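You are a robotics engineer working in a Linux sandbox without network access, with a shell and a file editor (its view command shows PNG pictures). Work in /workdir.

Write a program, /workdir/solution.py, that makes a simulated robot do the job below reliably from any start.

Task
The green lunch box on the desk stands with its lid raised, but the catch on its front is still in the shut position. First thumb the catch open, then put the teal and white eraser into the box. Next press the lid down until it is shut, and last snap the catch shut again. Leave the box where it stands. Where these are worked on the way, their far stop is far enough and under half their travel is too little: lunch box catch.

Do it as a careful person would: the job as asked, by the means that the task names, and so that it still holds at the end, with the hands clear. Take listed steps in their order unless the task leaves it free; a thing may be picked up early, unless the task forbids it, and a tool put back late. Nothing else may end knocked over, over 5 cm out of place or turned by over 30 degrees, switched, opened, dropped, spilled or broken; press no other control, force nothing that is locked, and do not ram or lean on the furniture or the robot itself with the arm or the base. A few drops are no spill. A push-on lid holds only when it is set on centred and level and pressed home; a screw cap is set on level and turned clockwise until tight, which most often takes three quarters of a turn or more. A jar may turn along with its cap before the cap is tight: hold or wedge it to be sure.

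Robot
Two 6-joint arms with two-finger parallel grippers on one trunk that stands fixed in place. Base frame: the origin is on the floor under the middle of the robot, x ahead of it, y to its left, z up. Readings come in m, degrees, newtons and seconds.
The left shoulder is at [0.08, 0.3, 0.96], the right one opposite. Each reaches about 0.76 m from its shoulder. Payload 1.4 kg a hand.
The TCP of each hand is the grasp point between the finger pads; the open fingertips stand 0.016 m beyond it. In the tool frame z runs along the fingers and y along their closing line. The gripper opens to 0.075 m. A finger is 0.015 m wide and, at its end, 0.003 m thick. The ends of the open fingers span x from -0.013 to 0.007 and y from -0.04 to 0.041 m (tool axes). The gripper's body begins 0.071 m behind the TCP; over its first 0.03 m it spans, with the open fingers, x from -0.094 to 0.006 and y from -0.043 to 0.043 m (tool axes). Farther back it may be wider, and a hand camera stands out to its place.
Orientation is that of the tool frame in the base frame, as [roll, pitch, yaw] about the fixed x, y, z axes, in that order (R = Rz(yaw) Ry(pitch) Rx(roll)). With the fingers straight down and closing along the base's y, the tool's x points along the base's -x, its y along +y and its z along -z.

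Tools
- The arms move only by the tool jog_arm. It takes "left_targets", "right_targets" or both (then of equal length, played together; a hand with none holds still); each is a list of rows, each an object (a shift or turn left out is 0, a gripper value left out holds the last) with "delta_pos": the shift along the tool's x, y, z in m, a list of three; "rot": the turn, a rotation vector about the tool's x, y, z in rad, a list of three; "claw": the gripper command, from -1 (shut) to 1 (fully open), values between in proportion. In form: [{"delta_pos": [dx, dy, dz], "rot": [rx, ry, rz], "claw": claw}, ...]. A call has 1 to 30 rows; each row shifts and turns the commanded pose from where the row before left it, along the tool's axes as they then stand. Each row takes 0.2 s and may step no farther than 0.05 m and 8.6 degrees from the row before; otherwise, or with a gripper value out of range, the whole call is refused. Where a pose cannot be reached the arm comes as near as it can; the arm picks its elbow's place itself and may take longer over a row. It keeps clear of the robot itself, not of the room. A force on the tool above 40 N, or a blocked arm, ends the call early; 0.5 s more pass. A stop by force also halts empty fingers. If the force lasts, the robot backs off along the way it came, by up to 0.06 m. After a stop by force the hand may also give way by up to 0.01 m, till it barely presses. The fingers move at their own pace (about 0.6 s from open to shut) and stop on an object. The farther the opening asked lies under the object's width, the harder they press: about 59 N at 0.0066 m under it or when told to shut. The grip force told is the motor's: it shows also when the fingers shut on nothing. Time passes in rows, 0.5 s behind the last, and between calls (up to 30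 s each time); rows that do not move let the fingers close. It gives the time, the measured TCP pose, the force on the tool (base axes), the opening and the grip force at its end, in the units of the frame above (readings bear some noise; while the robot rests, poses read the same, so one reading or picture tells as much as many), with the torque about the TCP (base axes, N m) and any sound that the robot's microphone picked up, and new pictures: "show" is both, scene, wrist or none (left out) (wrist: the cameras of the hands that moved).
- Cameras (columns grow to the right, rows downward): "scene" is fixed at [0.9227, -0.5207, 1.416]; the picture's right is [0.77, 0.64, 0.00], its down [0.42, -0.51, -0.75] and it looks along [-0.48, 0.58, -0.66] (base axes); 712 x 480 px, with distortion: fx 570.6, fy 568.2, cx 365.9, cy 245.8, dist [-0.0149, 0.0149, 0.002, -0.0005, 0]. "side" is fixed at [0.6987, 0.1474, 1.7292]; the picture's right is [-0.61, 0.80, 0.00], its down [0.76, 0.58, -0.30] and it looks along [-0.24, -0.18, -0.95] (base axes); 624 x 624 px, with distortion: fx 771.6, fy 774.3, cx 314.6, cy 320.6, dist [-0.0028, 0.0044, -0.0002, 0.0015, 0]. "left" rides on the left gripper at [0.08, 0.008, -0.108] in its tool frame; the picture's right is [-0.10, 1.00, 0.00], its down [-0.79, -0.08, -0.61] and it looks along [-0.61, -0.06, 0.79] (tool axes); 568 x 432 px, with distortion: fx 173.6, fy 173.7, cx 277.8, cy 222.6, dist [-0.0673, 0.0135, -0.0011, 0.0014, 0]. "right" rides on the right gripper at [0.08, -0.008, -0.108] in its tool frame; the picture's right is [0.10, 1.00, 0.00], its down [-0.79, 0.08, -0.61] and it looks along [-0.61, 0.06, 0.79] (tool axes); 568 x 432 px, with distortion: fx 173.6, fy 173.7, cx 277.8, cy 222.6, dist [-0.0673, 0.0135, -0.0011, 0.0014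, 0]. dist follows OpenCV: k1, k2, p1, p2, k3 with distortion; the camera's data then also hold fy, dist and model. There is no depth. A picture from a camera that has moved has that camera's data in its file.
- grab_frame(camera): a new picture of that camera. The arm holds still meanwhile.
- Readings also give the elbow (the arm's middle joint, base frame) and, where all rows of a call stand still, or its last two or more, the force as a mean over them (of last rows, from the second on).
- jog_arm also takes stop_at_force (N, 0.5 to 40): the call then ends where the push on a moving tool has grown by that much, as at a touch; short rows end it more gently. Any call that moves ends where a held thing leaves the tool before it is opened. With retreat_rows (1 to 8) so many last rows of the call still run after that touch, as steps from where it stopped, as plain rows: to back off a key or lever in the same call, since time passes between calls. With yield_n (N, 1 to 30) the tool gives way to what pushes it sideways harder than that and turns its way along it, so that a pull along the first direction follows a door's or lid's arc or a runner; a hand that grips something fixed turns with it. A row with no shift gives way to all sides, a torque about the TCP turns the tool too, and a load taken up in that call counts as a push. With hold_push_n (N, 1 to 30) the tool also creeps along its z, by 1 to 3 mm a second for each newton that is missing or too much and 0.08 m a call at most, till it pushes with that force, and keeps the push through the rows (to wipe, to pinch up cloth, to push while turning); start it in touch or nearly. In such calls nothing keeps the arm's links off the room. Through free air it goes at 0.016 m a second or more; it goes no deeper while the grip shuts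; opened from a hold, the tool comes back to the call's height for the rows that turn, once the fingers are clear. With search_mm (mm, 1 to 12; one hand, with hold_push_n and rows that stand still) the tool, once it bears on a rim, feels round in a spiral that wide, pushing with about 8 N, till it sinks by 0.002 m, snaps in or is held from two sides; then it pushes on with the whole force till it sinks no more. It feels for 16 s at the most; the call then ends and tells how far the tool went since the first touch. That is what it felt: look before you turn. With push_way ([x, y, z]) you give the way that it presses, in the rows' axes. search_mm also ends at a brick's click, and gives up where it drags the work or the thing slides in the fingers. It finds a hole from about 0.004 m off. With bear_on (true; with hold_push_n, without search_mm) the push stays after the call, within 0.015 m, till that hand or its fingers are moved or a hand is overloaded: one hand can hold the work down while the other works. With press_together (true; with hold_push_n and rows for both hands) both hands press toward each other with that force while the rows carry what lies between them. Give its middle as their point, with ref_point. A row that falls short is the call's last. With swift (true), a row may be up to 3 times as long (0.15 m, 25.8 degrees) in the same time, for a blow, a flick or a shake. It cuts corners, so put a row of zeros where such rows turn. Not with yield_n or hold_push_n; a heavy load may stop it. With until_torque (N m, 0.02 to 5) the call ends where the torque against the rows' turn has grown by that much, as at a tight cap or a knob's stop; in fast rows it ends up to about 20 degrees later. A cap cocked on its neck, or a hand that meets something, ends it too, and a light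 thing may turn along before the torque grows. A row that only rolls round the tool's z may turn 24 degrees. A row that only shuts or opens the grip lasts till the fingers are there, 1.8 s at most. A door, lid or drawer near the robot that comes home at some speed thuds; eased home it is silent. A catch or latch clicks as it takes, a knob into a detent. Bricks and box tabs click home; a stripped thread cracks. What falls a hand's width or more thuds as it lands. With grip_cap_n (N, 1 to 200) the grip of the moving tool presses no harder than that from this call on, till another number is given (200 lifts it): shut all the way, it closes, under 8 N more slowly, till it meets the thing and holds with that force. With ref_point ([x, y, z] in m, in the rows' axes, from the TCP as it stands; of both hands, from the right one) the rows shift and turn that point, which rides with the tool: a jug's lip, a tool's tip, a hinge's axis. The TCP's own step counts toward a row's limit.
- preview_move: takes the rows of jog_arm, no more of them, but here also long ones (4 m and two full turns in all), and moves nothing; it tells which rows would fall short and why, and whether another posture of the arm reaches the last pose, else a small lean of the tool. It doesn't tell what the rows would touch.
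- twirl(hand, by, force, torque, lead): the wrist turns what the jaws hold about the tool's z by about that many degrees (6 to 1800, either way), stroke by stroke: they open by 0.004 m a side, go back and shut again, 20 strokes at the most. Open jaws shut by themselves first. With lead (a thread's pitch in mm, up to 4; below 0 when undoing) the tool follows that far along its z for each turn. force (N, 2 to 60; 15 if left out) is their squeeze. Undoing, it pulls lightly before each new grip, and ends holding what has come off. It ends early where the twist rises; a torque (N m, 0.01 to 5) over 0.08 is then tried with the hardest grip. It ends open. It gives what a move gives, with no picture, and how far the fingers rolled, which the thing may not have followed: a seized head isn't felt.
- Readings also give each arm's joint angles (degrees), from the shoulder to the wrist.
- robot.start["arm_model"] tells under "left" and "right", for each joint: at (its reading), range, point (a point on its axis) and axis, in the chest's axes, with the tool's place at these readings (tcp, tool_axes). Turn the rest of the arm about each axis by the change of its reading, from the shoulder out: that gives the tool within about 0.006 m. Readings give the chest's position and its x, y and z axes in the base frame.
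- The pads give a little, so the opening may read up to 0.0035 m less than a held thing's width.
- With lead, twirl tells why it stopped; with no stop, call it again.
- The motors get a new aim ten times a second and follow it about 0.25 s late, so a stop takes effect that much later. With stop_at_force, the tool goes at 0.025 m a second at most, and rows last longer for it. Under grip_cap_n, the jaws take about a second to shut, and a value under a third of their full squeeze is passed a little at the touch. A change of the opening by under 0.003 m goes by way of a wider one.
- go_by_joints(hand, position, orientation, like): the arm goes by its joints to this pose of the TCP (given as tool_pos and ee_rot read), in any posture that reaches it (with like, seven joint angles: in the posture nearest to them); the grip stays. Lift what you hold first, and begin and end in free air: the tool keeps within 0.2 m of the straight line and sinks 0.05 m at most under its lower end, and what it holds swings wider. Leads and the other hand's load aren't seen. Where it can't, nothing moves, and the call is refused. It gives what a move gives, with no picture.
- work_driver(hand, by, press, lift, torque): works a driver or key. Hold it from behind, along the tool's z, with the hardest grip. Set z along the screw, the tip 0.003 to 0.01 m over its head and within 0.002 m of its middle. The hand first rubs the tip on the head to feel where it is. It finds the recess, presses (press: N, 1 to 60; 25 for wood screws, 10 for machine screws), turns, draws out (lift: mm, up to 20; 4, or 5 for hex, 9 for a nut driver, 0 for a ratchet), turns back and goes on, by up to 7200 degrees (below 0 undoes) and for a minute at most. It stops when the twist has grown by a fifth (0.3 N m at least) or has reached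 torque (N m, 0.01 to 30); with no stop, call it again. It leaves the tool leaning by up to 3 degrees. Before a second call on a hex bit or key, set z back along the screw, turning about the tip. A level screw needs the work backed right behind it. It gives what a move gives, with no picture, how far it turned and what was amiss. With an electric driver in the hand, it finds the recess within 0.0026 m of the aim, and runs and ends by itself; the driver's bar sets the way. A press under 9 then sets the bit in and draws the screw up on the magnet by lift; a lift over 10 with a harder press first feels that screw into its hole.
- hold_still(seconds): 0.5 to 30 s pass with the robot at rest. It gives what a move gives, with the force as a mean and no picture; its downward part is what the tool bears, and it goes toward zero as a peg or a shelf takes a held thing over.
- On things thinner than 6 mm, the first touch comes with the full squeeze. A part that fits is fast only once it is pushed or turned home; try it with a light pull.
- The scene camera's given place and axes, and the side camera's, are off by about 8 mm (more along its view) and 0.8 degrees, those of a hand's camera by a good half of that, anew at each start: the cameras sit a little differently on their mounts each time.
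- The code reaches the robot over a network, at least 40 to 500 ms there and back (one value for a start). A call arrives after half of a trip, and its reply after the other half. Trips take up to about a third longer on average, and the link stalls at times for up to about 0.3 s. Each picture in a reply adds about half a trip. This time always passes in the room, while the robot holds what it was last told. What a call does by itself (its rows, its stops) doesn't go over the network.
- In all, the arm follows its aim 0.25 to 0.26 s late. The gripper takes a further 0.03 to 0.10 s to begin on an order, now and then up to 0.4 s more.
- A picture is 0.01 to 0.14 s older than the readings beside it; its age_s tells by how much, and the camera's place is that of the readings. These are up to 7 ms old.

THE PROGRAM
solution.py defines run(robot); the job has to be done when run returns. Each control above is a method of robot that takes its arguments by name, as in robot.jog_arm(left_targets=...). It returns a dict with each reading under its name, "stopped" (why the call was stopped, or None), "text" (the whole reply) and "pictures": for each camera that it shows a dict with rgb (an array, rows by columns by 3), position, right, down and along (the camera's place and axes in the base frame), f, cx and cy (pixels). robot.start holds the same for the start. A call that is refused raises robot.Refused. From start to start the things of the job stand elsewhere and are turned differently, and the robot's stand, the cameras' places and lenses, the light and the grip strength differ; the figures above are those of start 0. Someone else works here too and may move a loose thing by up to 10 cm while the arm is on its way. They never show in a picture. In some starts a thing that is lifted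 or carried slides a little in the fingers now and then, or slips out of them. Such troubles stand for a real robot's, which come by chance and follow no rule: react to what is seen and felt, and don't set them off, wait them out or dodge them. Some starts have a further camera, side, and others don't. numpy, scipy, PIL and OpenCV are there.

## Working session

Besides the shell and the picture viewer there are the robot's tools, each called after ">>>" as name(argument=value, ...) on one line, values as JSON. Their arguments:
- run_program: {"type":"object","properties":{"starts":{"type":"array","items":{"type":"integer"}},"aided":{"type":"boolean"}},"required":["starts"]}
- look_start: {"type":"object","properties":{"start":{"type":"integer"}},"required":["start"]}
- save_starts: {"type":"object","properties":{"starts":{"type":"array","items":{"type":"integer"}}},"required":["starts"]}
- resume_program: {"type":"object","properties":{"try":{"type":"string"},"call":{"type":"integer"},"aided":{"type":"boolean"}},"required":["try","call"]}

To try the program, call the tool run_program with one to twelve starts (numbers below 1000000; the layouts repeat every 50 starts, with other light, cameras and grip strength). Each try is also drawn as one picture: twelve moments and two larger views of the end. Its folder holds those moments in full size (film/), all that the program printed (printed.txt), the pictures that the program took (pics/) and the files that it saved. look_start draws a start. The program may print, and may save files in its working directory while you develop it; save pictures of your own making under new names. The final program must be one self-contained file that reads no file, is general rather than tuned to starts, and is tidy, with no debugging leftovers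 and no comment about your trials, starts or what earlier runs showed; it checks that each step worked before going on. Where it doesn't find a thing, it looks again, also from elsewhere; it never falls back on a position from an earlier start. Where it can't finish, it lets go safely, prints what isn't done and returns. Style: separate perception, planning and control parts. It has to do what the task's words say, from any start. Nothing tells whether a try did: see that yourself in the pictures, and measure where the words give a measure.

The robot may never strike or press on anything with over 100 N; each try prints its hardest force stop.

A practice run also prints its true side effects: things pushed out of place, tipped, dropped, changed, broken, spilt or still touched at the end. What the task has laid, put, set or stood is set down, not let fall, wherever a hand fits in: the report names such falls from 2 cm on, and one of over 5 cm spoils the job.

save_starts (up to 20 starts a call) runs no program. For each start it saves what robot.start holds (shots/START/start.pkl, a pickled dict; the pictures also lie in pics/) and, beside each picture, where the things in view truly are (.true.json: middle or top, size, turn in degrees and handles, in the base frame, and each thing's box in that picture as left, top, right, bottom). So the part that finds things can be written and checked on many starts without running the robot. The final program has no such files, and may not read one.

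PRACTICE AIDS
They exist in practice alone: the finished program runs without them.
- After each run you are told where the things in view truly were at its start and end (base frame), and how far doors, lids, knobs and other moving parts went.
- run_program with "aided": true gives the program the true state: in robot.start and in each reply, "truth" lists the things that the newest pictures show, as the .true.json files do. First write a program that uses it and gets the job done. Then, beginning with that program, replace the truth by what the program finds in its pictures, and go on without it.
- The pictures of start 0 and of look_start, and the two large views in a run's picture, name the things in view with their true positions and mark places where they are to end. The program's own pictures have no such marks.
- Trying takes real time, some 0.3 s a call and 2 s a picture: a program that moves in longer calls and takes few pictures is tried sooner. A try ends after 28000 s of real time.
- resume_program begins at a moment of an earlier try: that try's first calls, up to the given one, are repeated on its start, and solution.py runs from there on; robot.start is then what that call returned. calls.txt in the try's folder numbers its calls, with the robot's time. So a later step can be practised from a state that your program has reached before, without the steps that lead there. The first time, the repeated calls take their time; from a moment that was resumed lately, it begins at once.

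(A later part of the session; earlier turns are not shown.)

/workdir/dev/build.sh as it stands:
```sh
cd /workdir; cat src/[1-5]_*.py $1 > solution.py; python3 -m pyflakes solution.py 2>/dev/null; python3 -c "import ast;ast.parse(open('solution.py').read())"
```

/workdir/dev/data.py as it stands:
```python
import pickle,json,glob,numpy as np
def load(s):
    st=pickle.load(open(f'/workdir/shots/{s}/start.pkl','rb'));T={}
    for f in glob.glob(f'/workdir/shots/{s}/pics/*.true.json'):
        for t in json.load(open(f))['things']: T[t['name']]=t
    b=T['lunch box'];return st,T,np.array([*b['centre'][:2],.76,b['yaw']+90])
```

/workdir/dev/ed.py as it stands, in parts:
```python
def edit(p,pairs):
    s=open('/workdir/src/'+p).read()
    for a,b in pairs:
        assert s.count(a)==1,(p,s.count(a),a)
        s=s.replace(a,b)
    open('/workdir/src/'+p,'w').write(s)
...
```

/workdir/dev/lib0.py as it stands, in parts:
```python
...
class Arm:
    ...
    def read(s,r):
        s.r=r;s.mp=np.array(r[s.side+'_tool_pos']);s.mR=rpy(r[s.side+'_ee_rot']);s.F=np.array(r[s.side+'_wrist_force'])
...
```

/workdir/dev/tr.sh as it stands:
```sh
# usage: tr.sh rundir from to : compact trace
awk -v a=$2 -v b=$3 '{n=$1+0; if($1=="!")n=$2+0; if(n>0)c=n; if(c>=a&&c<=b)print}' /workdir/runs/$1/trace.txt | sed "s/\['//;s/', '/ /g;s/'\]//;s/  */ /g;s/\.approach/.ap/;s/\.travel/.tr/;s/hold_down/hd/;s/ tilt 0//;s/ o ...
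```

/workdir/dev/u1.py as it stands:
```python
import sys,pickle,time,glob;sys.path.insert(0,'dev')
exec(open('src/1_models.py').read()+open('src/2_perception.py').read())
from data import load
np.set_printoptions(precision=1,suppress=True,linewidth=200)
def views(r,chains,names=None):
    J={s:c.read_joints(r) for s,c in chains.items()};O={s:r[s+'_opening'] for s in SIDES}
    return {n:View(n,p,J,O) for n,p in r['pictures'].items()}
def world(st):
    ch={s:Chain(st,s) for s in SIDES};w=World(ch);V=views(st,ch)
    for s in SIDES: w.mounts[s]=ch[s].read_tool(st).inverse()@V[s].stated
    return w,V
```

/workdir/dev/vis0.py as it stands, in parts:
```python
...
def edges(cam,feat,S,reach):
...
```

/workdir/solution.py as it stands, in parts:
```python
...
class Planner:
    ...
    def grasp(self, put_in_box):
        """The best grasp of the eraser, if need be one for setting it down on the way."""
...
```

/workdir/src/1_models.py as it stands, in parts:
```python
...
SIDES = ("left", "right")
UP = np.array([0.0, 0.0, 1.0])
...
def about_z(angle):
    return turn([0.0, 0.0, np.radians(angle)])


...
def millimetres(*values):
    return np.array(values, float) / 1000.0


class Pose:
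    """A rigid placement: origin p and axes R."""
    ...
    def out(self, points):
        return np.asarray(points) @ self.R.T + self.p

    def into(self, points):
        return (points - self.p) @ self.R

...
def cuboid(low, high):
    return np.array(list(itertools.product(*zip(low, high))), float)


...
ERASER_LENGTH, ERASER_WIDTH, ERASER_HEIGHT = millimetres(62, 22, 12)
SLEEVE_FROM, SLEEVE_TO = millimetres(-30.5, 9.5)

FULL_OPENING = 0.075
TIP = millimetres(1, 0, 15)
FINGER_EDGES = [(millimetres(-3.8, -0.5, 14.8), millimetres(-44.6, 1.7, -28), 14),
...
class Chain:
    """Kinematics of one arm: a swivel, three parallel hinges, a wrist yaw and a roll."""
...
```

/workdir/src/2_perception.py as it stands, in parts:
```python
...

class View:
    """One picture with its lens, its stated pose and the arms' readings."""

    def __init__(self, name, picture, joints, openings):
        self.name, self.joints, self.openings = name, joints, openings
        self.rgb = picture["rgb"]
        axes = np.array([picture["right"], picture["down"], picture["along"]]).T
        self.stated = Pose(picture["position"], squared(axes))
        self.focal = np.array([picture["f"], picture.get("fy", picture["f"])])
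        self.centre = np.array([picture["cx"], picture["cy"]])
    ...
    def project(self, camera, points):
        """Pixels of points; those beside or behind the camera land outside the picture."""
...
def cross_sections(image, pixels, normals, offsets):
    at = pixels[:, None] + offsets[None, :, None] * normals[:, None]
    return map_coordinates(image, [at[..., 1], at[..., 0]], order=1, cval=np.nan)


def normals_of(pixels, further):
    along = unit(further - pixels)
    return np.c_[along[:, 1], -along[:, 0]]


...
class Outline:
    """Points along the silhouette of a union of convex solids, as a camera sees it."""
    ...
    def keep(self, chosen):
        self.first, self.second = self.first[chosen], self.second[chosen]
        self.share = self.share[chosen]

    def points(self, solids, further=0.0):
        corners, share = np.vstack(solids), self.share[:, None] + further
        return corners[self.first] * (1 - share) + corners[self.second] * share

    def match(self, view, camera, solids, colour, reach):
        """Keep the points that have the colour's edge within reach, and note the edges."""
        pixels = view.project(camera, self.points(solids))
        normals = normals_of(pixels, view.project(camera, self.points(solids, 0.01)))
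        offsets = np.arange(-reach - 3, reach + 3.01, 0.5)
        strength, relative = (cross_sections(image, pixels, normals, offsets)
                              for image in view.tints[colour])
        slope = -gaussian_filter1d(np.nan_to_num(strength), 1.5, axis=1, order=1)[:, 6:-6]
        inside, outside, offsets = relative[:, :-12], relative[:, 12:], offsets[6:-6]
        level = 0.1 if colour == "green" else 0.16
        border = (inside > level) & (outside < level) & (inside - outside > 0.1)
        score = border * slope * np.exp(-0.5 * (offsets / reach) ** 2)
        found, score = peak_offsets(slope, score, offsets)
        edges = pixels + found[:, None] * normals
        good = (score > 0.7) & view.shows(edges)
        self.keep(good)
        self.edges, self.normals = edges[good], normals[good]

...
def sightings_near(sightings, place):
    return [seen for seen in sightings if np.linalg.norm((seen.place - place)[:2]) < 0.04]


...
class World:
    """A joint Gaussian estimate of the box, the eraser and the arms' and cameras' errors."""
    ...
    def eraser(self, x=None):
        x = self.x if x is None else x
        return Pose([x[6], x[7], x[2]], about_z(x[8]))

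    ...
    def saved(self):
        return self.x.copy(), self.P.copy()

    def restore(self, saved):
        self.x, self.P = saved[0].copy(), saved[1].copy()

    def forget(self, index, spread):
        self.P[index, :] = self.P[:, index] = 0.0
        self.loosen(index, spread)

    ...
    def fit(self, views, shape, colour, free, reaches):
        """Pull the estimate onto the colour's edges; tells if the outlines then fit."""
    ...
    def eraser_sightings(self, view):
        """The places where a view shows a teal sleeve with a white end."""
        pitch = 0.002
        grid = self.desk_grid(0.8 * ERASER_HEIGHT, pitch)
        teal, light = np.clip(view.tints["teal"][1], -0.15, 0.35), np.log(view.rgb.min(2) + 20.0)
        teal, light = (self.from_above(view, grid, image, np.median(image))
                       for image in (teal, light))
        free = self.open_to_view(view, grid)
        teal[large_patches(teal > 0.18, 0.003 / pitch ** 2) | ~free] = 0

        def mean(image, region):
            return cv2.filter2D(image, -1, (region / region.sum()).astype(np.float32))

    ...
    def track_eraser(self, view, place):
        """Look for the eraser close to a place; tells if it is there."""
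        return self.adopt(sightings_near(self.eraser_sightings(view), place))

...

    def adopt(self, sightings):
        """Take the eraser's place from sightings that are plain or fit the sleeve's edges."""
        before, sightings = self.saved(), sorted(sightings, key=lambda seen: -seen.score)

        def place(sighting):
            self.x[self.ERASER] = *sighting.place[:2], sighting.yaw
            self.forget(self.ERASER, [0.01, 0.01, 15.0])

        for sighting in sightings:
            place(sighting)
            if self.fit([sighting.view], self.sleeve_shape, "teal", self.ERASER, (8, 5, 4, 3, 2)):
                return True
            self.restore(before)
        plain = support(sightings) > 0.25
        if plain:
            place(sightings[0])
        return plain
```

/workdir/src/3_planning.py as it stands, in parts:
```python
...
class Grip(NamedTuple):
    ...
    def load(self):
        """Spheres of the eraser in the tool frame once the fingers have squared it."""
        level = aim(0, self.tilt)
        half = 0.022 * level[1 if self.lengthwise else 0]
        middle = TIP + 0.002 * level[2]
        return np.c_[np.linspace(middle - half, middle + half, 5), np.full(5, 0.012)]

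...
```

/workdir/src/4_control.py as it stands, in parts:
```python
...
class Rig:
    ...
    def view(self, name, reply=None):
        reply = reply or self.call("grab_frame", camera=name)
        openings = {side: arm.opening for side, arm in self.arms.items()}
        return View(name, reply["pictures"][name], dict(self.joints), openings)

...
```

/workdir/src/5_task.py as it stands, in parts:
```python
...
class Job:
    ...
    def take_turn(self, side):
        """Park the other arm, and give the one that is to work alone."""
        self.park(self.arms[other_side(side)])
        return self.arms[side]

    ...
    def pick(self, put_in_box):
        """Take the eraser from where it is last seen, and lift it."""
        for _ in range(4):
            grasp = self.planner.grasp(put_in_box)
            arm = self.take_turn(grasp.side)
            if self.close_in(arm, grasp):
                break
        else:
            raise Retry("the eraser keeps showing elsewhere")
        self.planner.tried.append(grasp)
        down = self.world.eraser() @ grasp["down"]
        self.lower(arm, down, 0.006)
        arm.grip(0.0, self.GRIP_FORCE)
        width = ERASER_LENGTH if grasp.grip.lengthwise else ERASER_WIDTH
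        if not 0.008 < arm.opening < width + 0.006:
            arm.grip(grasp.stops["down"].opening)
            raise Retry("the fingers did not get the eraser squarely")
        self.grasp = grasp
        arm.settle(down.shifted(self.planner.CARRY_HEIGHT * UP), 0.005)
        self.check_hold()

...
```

View /workdir/dev/m1.png

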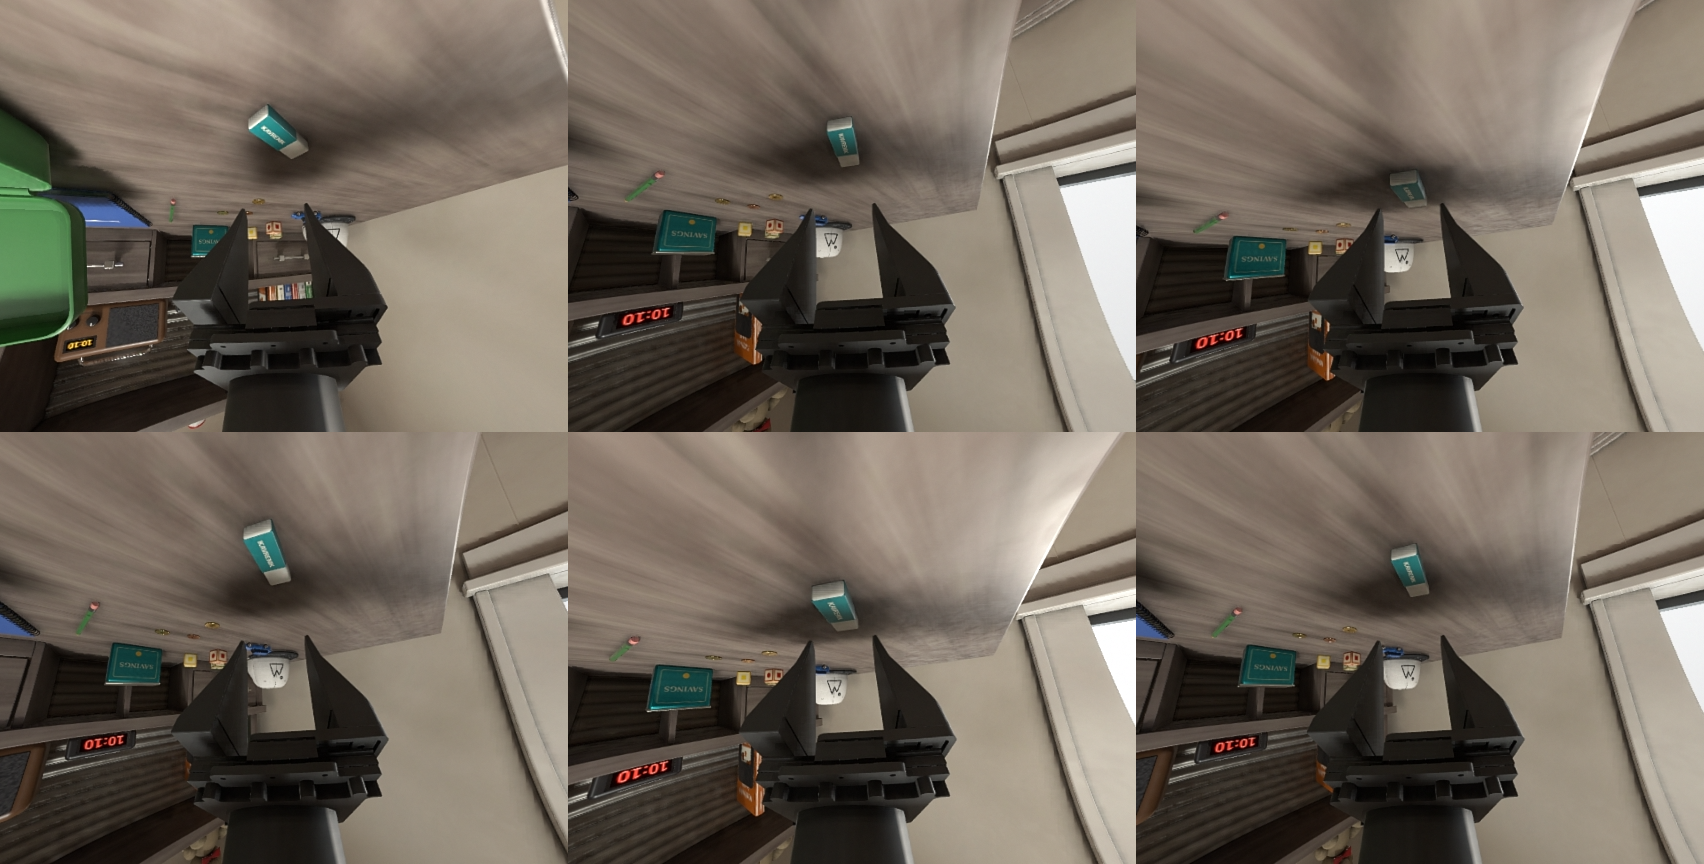

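>>> run_program(starts=[312], aided=true)

```text
start 312: the program ran to its end; ended at 341 s after 171 calls; force stops 0; side effects: none; picture: runs/026_start312/film.png
truly, at the start (base frame, m): lunch box catch middle [0.534, -0.102, 0.807], turned to 0.0 degrees (shut 0.0, open 80.0); eraser middle [0.568, 0.209, 0.766], turned 65.0 degrees; lunch box middle [0.611, -0.09, 0.781], turned -81.0 degrees; lunch box lid middle [0.684, -0.079, 0.881], turned to 75.0 degrees (shut 0.0, open 105.0); coin middle [0.75, 0.25, 0.761], turned -90.0 degrees; tumbler middle [0.78, -0.27, 0.806], turned -90.0 degrees; rear wheel middle [0.791, 0.41, 0.766], turned to 0.0 degrees (shut 0.0, open 360.0); toy car middle [0.798, 0.39, 0.773], turned -70.0 degrees; front wheel middle [0.805, 0.37, 0.766], turned to 0.0 degrees (shut 0.0, open 360.0); sponge middle [0.77, -0.51, 0.778]
truly, at the end (base frame, m): lunch box catch middle [0.534, -0.102, 0.807], turned to 0.0 degrees (shut 0.0, open 80.0); lunch box middle [0.611, -0.091, 0.781], turned -81.0 degrees; lunch box lid middle [0.608, -0.091, 0.827], turned to -0.0 degrees (shut 0.0, open 105.0)
truly, parts that move: lunch box catch turns from 0 (shut) to 80 (open) degrees: 0 at the start, 0 to 80 on the way, 0 at the end; lunch box lid turns from 0 (shut) to 105 (open) degrees: 75 at the start, -0 to 105 on the way, -0 at the end; rear wheel turns from 0 (shut) to 360 (open) degrees: 0 at the start, 0 to 0 on the way, 0 at the end; front wheel turns from 0 (shut) to 360 (open) degrees: 0 at the start, 0 to 0 on the way, 0 at the end; right hutch drawer slides from 0 (shut) to 150 (open) mm: 0 at the start, 0 to 0 on the way, 0 at the end; radio volume knob turns from 0 (shut) to 270 (open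) degrees: 0 at the start, 0 to 0 on the way, 0 at the end
Could not yet put the eraser into the box: the eraser is not where it was.
Done: the eraser is in the lunch box, and lid and catch are shut.
sounds ['121click', '155click'] calls 171 real 676
```

```bash
cd /workdir && sh dev/build.sh && sh dev/tr.sh 026_start312 44 100; cat dev/ov.py
```

```text
44 87s l oc.let_up.park (-209,490,156 a-14 t10 r-0) F [0 0 0]
 49 BOX[6] True le8 ri7 sc7 si7 [2 0 3] [ 1 -1 1] 613,-92,9 L103.9 C79 | 611,-90,9 L105.0 C80.0
 49 ERASER[7] True le:0.51 ri:0.24 sc:0.48 si:0.44 le8/11 at 576,202,36 ([0.568, 0.209, 0.766], 65.0, 0)
50 106s l se.pick.close_in.tr (10,297,81 a25 t40 r-0) F [0 0 1] op 46
 52 BOX[8] True le10/36 [-1 -2 -2] 613,-91,9 L104.0 C79 | 611,-90,9 L105.0 C80.0
 52 ERASER[9] True le:0.42 le10/30 at 563,192,244 ([0.568, 0.209, 0.766], 65.0, 0)
53 119s l se.pick.close_in.tr (-5,290,82 a49 t40 r-0) F [0 0 1] op 48
 55 BOX[10] False le0/0 [0 0 0] 613,-91,9 L103.8 C79 | 611,-90,9 L105.0 C80.0
 55 BOX[11] False le0/0 [0 0 0] 613,-91,9 L103.8 C79 | 611,-90,9 L105.0 C80.0
 55 ERASER[12] True le:0.39 le10/22 at 561,194,242 ([0.568, 0.209, 0.766], 65.0, 0)
56 127s l se.pick.close_in (-9,292,32 a48 t40 r1) F [ 0 0 -2] op 48
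57 128s l se.pick.close_in (-7,290,36 a48 t40 r0) F [ 0 0 -1] op 48
 58 BOX[13] False le0/0 [0 0 0] 613,-91,9 L103.7 C79 | 611,-90,9 L105.0 C80.0
 58 BOX[14] False le0/0 [0 0 0] 613,-91,9 L103.7 C79 | 611,-90,9 L105.0 C80.0
 58 ERASER[15] False le0/0 at 561,194,242 ([0.639, 0.22, 0.766], 74.0, 0)
>>> Could not yet put the eraser into the box: the eraser is not where it was.
59 136s l withdraw (-6,290,35 a47 t40 r-0) F [0 0 0] op 48
60 138s l withdraw (-24,289,101 a47 t40 r-1) F [-1 0 2] op 48
61 142s l withdraw.park (-207,488,158 a-14 t11 r0) F [ 0 0 -1] op 48
 66 BOX[16] True sc7 si7 le7 ri7 [ 7 6 -1] [-9 8 0] 613,-91,9 L103.9 C79 | 611,-90,9 L105.0 C80.0
 70 BOX[17] True le7/58 ri7 sc7 si7 [ 0 0 -1] [0 0 0] 613,-91,9 L103.9 C79 | 611,-90,9 L105.0 C80.0
 70 ERASER[18] True ri:0.26 sc:0.51 si:0.43 sc9/16 at 643,220,69 ([0.639, 0.22, 0.766], 74.0, 0)
71 170s l se.pick.close_in.tr (78,303,79 a-27 t45 r-0) F [ 1 -1 -2] op 75
 73 BOX[19] True le8 [-1 1 -2] 613,-90,9 L104.3 C79 | 611,-90,9 L105.0 C80.0
 73 ERASER[20] True le:0.54 le8/30 at 641,222,73 ([0.639, 0.22, 0.766], 74.0, 0)
74 178s l se.pick.close_in (76,304,33 a-23 t45 r-0) F [ 2 -1 -3] op 75
 75 BOX[21] True le8 [-1 0 0] 613,-90,9 L103.9 C79 | 611,-90,9 L105.0 C80.0
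 75 ERASER[22] True le:0.52 le10/33 at 643,222,73 ([0.639, 0.22, 0.766], 74.0, 0)
76 182s l se.pick.lower (80,303,25 a-23 t45 r-0) F [ 1 -1 -1] op 75
77 185s l se.pick.lower (80,303,5 a-23 t45 r0) F [ 3 -1 -5] op 75
79 190s l se.pick (79,304,64 a-23 t45 r0) F [-3 1 3] op 61
80 193s l se.ap (4,21,84 a-42 t50 r-0) F [ 1 0 -1] op 61
 84 BOX[23] True le8 sc8 si6 [-3 -4 -4] 613,-90,9 L103.8 C79 | 611,-90,9 L105.0 C80.0
85 198s l se.ap (18,20,72 a-42 t50 r0) F [ 1 -1 -1] op 61
86 200s l se.set_down.lower (17,21,27 a-42 t50 r0) F [ 1 -1 -2] op 61
87 201s l se.set_down.lower (17,20,25 a-42 t50 r0) F [ 1 -1 -1] op 61
88 202s l se.set_down.lower (18,20,28 a-41 t50 r-0) F [-1 0 1] op 61
89 205s l se.set_down.lower (18,18,12 a-42 t50 r-0) F [ 3 -3 -4] op 61
91 209s l se.set_down (20,19,73 a-42 t50 r0) F [-1 2 2] op 75
 92 BOX[24] True le7 [ 1 -1 -1] 612,-89,9 L104.2 C79 | 611,-90,9 L105.0 C80.0
 92 ERASER[25] True le:0.46 le10/31 at 626,-68,55 ([0.619, -0.063, 0.77], 55.0, 0)
93 218s l se.withdraw.park (-207,486,158 a-13 t11 r1) F [0 0 0] op 75
 98 BOX[26] True le7/53 ri7 sc7 si7 [3 3 3] [-1 2 0] 612,-89,9 L103.9 C79 | 611,-90,9 L105.0 C80.0
100 230s r sl.lower_lid.ap (50,0,214 a0 t55 r90) F [ 2 0 -1] op 50
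exec(open('dev/u1.py').read())
f=sys.argv[1];L=pickle.load(open(f'runs/{f}/log.pkl','rb'));tiles=[]
for i in map(int,sys.argv[2:]):
    e=L['log'][i];w=World({s:Chain(L['start'],s) for s in SIDES});w.mounts={k:Pose(*m) for k,m in e['mounts'].items()};w.x=e['after']
    for v in e['views']:
        V=View(v['name'],v['picture'],v['joints'],v['openings']);w.mask_robot(V);im=V.rgb.copy();im[~V.free]=im[~V.free]*.6+(60,0,0)
        cam=w.camera(V);solids=w.box_shape(w.x) if e['kind']=='box' else w.sleeve_shape(w.x,cam.p);o=Outline(V,cam,solids)
        im=cv2.resize(im,None,fx=1,fy=1)
        for p in V.project(cam,o.points(solids)): cv2.circle(im,(int(round(p[0])),int(round(p[1]))),1,(255,0,255),-1)
        im=cv2.resize(im,(640,480));cv2.putText(im,f"{i} {v['name']}",(5,20),0,.6,(255,255,0),2);tiles.append(im)
if len(tiles)%2: tiles.append(tiles[0]*0)
cv2.imwrite('dev/m1.png',np.vstack([np.hstack(tiles[i:i+2]) for i in range(0,len(tiles),2)])[...,::-1])
```

```bash
cd /workdir && cat dev/u1.py && ls runs | tr '\n' ' ' | sed 's/_start/:/g' && ls runs/*/log.pkl | wc -l && du -sh runs && cat dev/ed.py
```

```text
import sys,pickle,time,glob;sys.path.insert(0,'dev')
exec(open('src/1_models.py').read()+open('src/2_perception.py').read())
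from data import load
np.set_printoptions(precision=1,suppress=True,linewidth=200)
def views(r,chains,names=None):
    J={s:c.read_joints(r) for s,c in chains.items()};O={s:r[s+'_opening'] for s in SIDES}
    return {n:View(n,p,J,O) for n,p in r['pictures'].items()}
def world(st):
    ch={s:Chain(st,s) for s in SIDES};w=World(ch);V=views(st,ch)
    for s in SIDES: w.mounts[s]=ch[s].read_tool(st).inverse()@V[s].stated
    return w,V
003:8 004:0 004:1 004:10 004:16 004:24 004:28 004:3 004:5 005:8 006:8 007:8 008:8 009:8 010:0 010:12 010:28 011:0 011:11 011:16 011:26 012:11 012:26 013:10 013:11 013:21 013:24 013:26 013:27 014:2 014:28 014:32 014:5 014:7 014:8 015:24 016:24 017:13 017:2 017:20 017:24 017:28 017:3 018:24 019:24 019:53 019:55 019:57 019:61 019:63 019:71 019:74 020:53 021:53 022:100 022:101 022:104 022:106 022:108 022:109 022:110 022:112 022:24 022:3 023:100 023:114 023:115 023:116 023:117 023:118 023:119 023:122 023:123 023:125 024:35 024:36 024:37 024:38 024:39 025:300 025:303 025:306 025:309 025:312 025:315 025:318 025:321 025:324 025:327 025:330 025:333 026:312 68
5.3G	runs
def edit(p,pairs):
    s=open('/workdir/src/'+p).read()
    for a,b in pairs:
        assert s.count(a)==1,(p,s.count(a),a)
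        s=s.replace(a,b)
    open('/workdir/src/'+p,'w').write(s)
def between(p,a,b,new):
    s=open('/workdir/src/'+p).read();assert s.count(a)==1,(a,s.count(a));i=s.index(a);j=s.index(b,i) if b else len(s)
    open('/workdir/src/'+p,'w').write(s[:i]+new+s[j:])
```

```bash
cd /workdir && cat > dev/v1.py <<'E'
exec(open('dev/u1.py').read())
D=[]
for f in sorted(glob.glob('runs/*/log.pkl')):
    try: L=pickle.load(open(f,'rb'))
    except Exception as e: print(f,e);continue
    if not isinstance(L,dict) or 'log' not in L or 'start' not in L: continue
    for i,e in enumerate(L['log']):
        if e['kind']!='eraser' or 'eraser' not in e['truth'] or len(e['x'])!=39: continue
        seen=set()
        for v in e['views']:
            if v['name'] in seen: continue
            seen.add(v['name'])
            D.append(dict(run=f.split('/')[1],i=i,x=e['x'],P=e['P'],mounts=e['mounts'],truth=e['truth']['eraser'],view=v,start=L['start']))
pickle.dump(D,open('dev/er.pkl','wb'));print(len(D))
import collections;print(collections.Counter(d['view']['name'] for d in D),len({d['run'] for d in D}))
E
python3 dev/v1.py
cat > dev/v2.py <<'E'
exec(open('dev/u1.py').read())
D=pickle.load(open('dev/er.pkl','rb'))
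def contrast(w,view,pose,mode):
    camera=w.camera(view)
    half=np.array([ERASER_LENGTH,ERASER_WIDTH,0])/2
    solids=[pose.out(cuboid(-half,half+ERASER_HEIGHT*UP))]
    o=Outline(view,camera,solids)
    o.keep(pose.into(o.points(solids))[:,0]>SLEEVE_TO+0.004)
    if len(o.first)==0: return 0
    px=view.project(camera,o.points(solids));n=normals_of(px,view.project(camera,o.points(solids,0.01)))
    light=np.log(view.rgb.min(2)+20.0)
    if mode==0:
        a,b=cross_sections(light,px,n,np.array([-2.,2.])).T;return np.nanmean(a-b)
    if mode==1:
        a,b=cross_sections(light,px,n,np.array([-2.,2.])).T;return np.nanmean(np.abs(a-b))
    if mode==2:
        s=cross_sections(light,px,n,np.arange(-3,3.1,1));return np.nanmean(np.ptp(s,axis=1))
    if mode==3:
        a,b=cross_sections(light,px,n,np.array([-3.,3.])).T;return np.nanmean(a-b)
    if mode==4:
        s=cross_sections(light,px,n,np.arange(-3,3.1,1));return np.nanmean(s[:,:3].max(1)-s[:,4:].min(1))
R=[]
lo,hi=int(sys.argv[1]),int(sys.argv[2])
for k,d in list(enumerate(D))[lo::hi]:
    w=World({s:Chain(d['start'],s) for s in SIDES});w.mounts={k:Pose(*m) for k,m in d['mounts'].items()};w.x=d['x'].copy();w.P=d['P'].copy()
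    v=d['view'];V=View(v['name'],v['picture'],v['joints'],v['openings']);t=d['truth']
    S=sightings_near(w.eraser_sightings(V),np.array(t['centre']))
    if not S: R.append((k,None));continue
    s=S[0];w.x[w.ERASER]=*s.place[:2],s.yaw;w.forget(w.ERASER,[.01,.01,15.]);b=w.saved()
    ok=w.fit([V],w.sleeve_shape,'teal',w.ERASER,(8,5,4,3,2))
    if not ok: w.restore(b)
    e=w.eraser();f=e@Pose([SLEEVE_FROM+SLEEVE_TO,0,0],about_z(180))
    err=(w.x[8]-t['yaw']+180)%360-180
    R.append((k,dict(run=d['run'],i=d['i'],name=v['name'],score=s.score,ok=ok,err=err,tilt=t['tilt'],dist=np.linalg.norm(w.camera(V).p-e.p),c=[(contrast(w,V,e,m),contrast(w,V,f,m)) for m in range(5)])))
pickle.dump(R,open(f'dev/er{lo}.res','wb'))
E
export OMP_NUM_THREADS=1 OPENBLAS_NUM_THREADS=1; time (python3 dev/v2.py 0 2 & python3 dev/v2.py 1 2; wait)
```

```text
runs/009_start8/log.pkl Ran out of input
397
Counter({'left': 172, 'right': 128, 'scene': 60, 'side': 37}) 54
Still running in the background as job /tmp/bash_jobs.1000/c3373238f5aa (pid 7352).
```

```bash
cd /workdir && tail -n 5 /tmp/bash_jobs.1000/c3373238f5aa/stderr; cat > dev/v3.py <<'E'
import pickle,numpy as np
R=sorted(pickle.load(open('dev/er0.res','rb'))+pickle.load(open('dev/er1.res','rb')),key=lambda r:r[0])
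print('none',sum(r is None for _,r in R),'of',len(R))
R=[(k,r) for k,r in R if r]
for label,sel in (('near',lambda r:r['dist']<.25),('farhand',lambda r:r['dist']>=.25 and r['name'] in('left','right')),('fixed',lambda r:r['name'] in('scene','side'))):
  for ok in (True,False):
    S=[(k,r) for k,r in R if sel(r) and r['ok']==ok]
    if not S: continue
    fl=np.array([abs(r['err'])>90 for _,r in S]);ax=np.array([abs((r['err']+90)%180-90) for _,r in S])
    print(label,'fit',ok,len(S),'flipped',fl.sum(),'axis err>15:',(ax>15).sum())
    for m in range(5):
        d=np.array([r['c'][m][0]-r['c'][m][1] for _,r in S])*np.where(fl,-1,1);d=d[ax<20]
        if len(d): print('   mode',m,'wrong',(d<=0).sum(),'of',len(d),'pct',np.round(np.percentile(d,[0,2,10,50]),2))
for k,r in R:
    if abs(r['err'])>90: print(k,r['run'],r['i'],r['name'],f"s{r['score']:.2f} {r['ok']} e{r['err']:.0f} t{r['tilt']} d{r['dist']:.2f}",np.round(r['c'][0],2),np.round(r['c'][4],2))
E
python3 dev/v3.py
```

```text
real	14m8.280s
user	21m34.952s
sys	0m48.851s
none 0 of 397
near fit True 187 flipped 2 axis err>15: 0
   mode 0 wrong 1 of 187 pct [-0.08  0.11  0.29  0.58]
   mode 1 wrong 3 of 187 pct [-0.17  0.08  0.28  0.53]
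   mode 2 wrong 1 of 187 pct [-0.08  0.11  0.41  0.61]
   mode 3 wrong 1 of 187 pct [-0.02  0.16  0.34  0.66]
   mode 4 wrong 0 of 187 pct [0.08 0.16 0.4  0.66]
near fit False 1 flipped 0 axis err>15: 0
   mode 0 wrong 1 of 1 pct [-0.2 -0.2 -0.2 -0.2]
   mode 1 wrong 1 of 1 pct [-0.07 -0.07 -0.07 -0.07]
   mode 2 wrong 1 of 1 pct [-0.11 -0.11 -0.11 -0.11]
   mode 3 wrong 1 of 1 pct [-0.3 -0.3 -0.3 -0.3]
   mode 4 wrong 1 of 1 pct [-0.24 -0.24 -0.24 -0.24]
farhand fit True 34 flipped 0 axis err>15: 4
   mode 0 wrong 0 of 31 pct [0.28 0.3  0.34 0.62]
   mode 1 wrong 0 of 31 pct [0.22 0.26 0.35 0.56]
   mode 2 wrong 0 of 31 pct [0.18 0.28 0.43 0.58]
   mode 3 wrong 0 of 31 pct [0.26 0.33 0.41 0.66]
   mode 4 wrong 0 of 31 pct [0.27 0.33 0.41 0.66]
farhand fit False 78 flipped 0 axis err>15: 11
   mode 0 wrong 2 of 70 pct [-0.08 -0.01  0.07  0.3 ]
   mode 1 wrong 0 of 70 pct [0.   0.03 0.09 0.25]
   mode 2 wrong 0 of 70 pct [0.14 0.16 0.18 0.36]
   mode 3 wrong 0 of 70 pct [0.03 0.08 0.15 0.43]
   mode 4 wrong 0 of 70 pct [0.15 0.16 0.2  0.41]
fixed fit True 96 flipped 0 axis err>15: 0
   mode 0 wrong 0 of 96 pct [0.11 0.13 0.28 0.58]
   mode 1 wrong 0 of 96 pct [0.19 0.25 0.33 0.54]
   mode 2 wrong 0 of 96 pct [0.06 0.36 0.43 0.63]
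   mode 3 wrong 0 of 96 pct [0.12 0.21 0.34 0.61]
   mode 4 wrong 0 of 96 pct [0.28 0.29 0.44 0.65]
fixed fit False 1 flipped 0 axis err>15: 1
389 026_start312 9 left s0.42 True e179 t0 d0.17 [-0.02  0.59] [0.01 0.69]
390 026_start312 12 left s0.39 True e177 t0 d0.18 [0.03 0.49] [0.05 0.56]
```

```bash
cd /workdir && python3 - <<'E'
exec(open('dev/ed.py').read())
edit('1_models.py',[("""SLEEVE_FROM, SLEEVE_TO = millimetres(-30.5, 9.5)
""","""SLEEVE_FROM, SLEEVE_TO = millimetres(-30.5, 9.5)
ERASER_BODY = cuboid((-ERASER_LENGTH / 2, -ERASER_WIDTH / 2, 0),
                     (ERASER_LENGTH / 2, ERASER_WIDTH / 2, ERASER_HEIGHT))
""")])
edit('2_perception.py',[
("""class View:
""",'''def whiteness(rgb):
    """The logarithm of each pixel's darkest channel, so that differences ignore shade."""
    return np.log(rgb.min(2) + 20.0)


class View:
'''),
('''    def match(self, view, camera, solids, colour, reach):
        """Keep the points that have the colour's edge within reach, and note the edges."""
        pixels = view.project(camera, self.points(solids))
        normals = normals_of(pixels, view.project(camera, self.points(solids, 0.01)))
''','''    def in_picture(self, view, camera, solids):
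        """The points' pixels, and the outward normals there."""
        pixels = view.project(camera, self.points(solids))
        return pixels, normals_of(pixels, view.project(camera, self.points(solids, 0.01)))

    def match(self, view, camera, solids, colour, reach):
        """Keep the points that have the colour's edge within reach, and note the edges."""
        pixels, normals = self.in_picture(view, camera, solids)
'''),
("""np.clip(view.tints["teal"][1], -0.15, 0.35), np.log(view.rgb.min(2) + 20.0)""",
 """np.clip(view.tints["teal"][1], -0.15, 0.35), whiteness(view.rgb)"""),
('''    def adopt(self, sightings):
''','''    def white_end_contrast(self, view, eraser):
        """How plainly a view shows the white end's outline for a pose of the eraser, or None."""
        camera, solids = self.camera(view), [eraser.out(ERASER_BODY)]
        outline = Outline(view, camera, solids)
        outline.keep(eraser.into(outline.points(solids))[:, 0] > SLEEVE_TO + 0.004)
        light = cross_sections(whiteness(view.rgb), *outline.in_picture(view, camera, solids),
                               np.arange(-3.0, 4.0))
        steps = np.nan_to_num(light[:, :3].max(1) - light[:, 4:].min(1))
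        return steps.mean() if len(steps) else None

    def orient_eraser(self, view):
        """Turn the eraser end for end about its sleeve if the white end shows better so."""
        turned = self.eraser() @ Pose([SLEEVE_FROM + SLEEVE_TO, 0, 0], about_z(180))
        now, then = (self.white_end_contrast(view, pose) for pose in (self.eraser(), turned))
        if None not in (now, then) and then > now + 0.1:
            self.x[self.ERASER] = *turned.p[:2], self.x[self.ERASER][2] + 180

    def adopt(self, sightings):
'''),
("""(8, 5, 4, 3, 2)):
                return True
""","""(8, 5, 4, 3, 2)):
                self.orient_eraser(sighting.view)
                return True
"""),
])
edit('5_task.py',[("""            grasp = self.planner.grasp(put_in_box)
            arm = self.take_turn(grasp.side)
""","""            grasp = self.planner.grasp(put_in_box)
            self.planner.tried.append(grasp)
            arm = self.take_turn(grasp.side)
"""),("""        self.planner.tried.append(grasp)
        down = self""","""        down = self""")])
E
sh dev/build.sh; awk 'length>100' solution.py
cat > dev/v4.py <<'E'
exec(open('dev/u1.py').read())
D=pickle.load(open('dev/er.pkl','rb'))
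R=dict(pickle.load(open('dev/er0.res','rb'))+pickle.load(open('dev/er1.res','rb')))
K=sorted((k for k,r in R.items() if r['dist']<.25),key=lambda k:R[k]['c'][4][0]-R[k]['c'][4][1])[:10]
tiles=[]
for k in K+[0,1,2,3]:
    d=D[k];w=World({s:Chain(d['start'],s) for s in SIDES});w.mounts={k:Pose(*m) for k,m in d['mounts'].items()};w.x=d['x'].copy();w.P=d['P'].copy()
    v=d['view'];V=View(v['name'],v['picture'],v['joints'],v['openings']);t=d['truth']
    ok=w.track_eraser(V,np.array(t['centre']))
    print(k,d['run'],d['i'],v['name'],ok,(w.x[6:8]-t['centre'][:2])*1000,round((w.x[8]-t['yaw']+180)%360-180),np.round(R[k]['c'][4],2),R[k]['ok'])
    if k in K:
        cam=w.camera(V);s=[w.eraser().out(ERASER_BODY)];c=V.project(cam,w.eraser().p[None])[0]
        M=np.array([[3,0,160-3*c[0]],[0,3,160-3*c[1]]]);im=cv2.warpAffine(V.rgb,M,(320,320))
        for p in V.project(cam,Outline(V,cam,s).points(s)): cv2.circle(im,tuple(np.round(M@np.r_[p,1]).astype(int)),1,(255,0,255),-1)
        cv2.putText(im,str(k),(5,20),0,.6,(255,255,0),2);tiles.append(im)
cv2.imwrite('dev/m1.png',np.vstack([np.hstack(tiles[:5]),np.hstack(tiles[5:])])[...,::-1])
E
python3 -W error dev/v4.py
```

```text
389 026_start312 9 left True [4.4 2.2] -1 [0.  0.7] True
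390 026_start312 12 left True [3.2 3.6] -3 [0.1 0.6] True
173 017_start3 11 left True [-23.  30.] 4 [-0.   0.2] False
330 023_start116 11 left True [-1.2 -2.1] 1 [0.3 0.2] True
220 019_start63 16 right True [11.9 -0.6] -2 [0.2 0.1] True
241 022_start100 14 left True [10.9 -6.2] 1 [0.2 0. ] True
176 017_start3 17 left True [-6.9  7.3] 1 [0.3 0.2] True
139 017_start13 14 right True [14.4  3.1] 0 [0.2 0. ] True
159 017_start24 11 left True [-8.3  4. ] 0 [0.2 0. ] True
28 011_start11 13 right True [24.1 16.3] -2 [0.3 0.1] True
0 010_start0 7 left True [4.1 2.3] 5 [0.8 0. ] True
1 010_start0 9 left True [3.  3.9] 1 [ 0.7 -0. ] True
2 010_start0 11 left True [2.6 5.7] 0 [ 0.8 -0. ] True
3 010_start0 14 right True [8. 3.] -30 [0.6 0.1] FalseException ignored in: <_io.FileIO name='dev/u1.py' mode='rb' closefd=True>
Traceback (most recent call last):
  File "/workdir/dev/v4.py", line 1, in <module>
    exec(open('dev/u1.py').read())
ResourceWarning: unclosed file <_io.TextIOWrapper name='dev/u1.py' mode='r' encoding='UTF-8'>
Exception ignored in: <_io.FileIO name='src/1_models.py' mode='rb' closefd=True>
Traceback (most recent call last):
  File "<string>", line 2, in <module>
ResourceWarning: unclosed file <_io.TextIOWrapper name='src/1_models.py' mode='r' encoding='UTF-8'>
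Exception ignored in: <_io.FileIO name='src/2_perception.py' mode='rb' closefd=True>
Traceback (most recent call last):
  File "<string>", line 2, in <module>
ResourceWarning: unclosed file <_io.TextIOWrapper name='src/2_perception.py' mode='r' encoding='UTF-8'>
Exception ignored in: <_io.FileIO name='dev/er.pkl' mode='rb' closefd=True>
Traceback (most recent call last):
  File "/workdir/dev/v4.py", line 2, in <module>
    D=pickle.load(open('dev/er.pkl','rb'))
ResourceWarning: unclosed file <_io.BufferedReader name='dev/er.pkl'>
Exception ignored in: <_io.FileIO name='dev/er0.res' mode='rb' closefd=True>
Traceback (most recent call last):
  File "/workdir/dev/v4.py", line 3, in <module>
    R=dict(pickle.load(open('dev/er0.res','rb'))+pickle.load(open('dev/er1.res','rb')))
ResourceWarning: unclosed file <_io.BufferedReader name='dev/er0.res'>
Exception ignored in: <_io.FileIO name='dev/er1.res' mode='rb' closefd=True>
Traceback (most recent call last):
  File "/workdir/dev/v4.py", line 3, in <module>
    R=dict(pickle.load(open('dev/er0.res','rb'))+pickle.load(open('dev/er1.res','rb')))
ResourceWarning: unclosed file <_io.BufferedReader name='dev/er1.res'>
```

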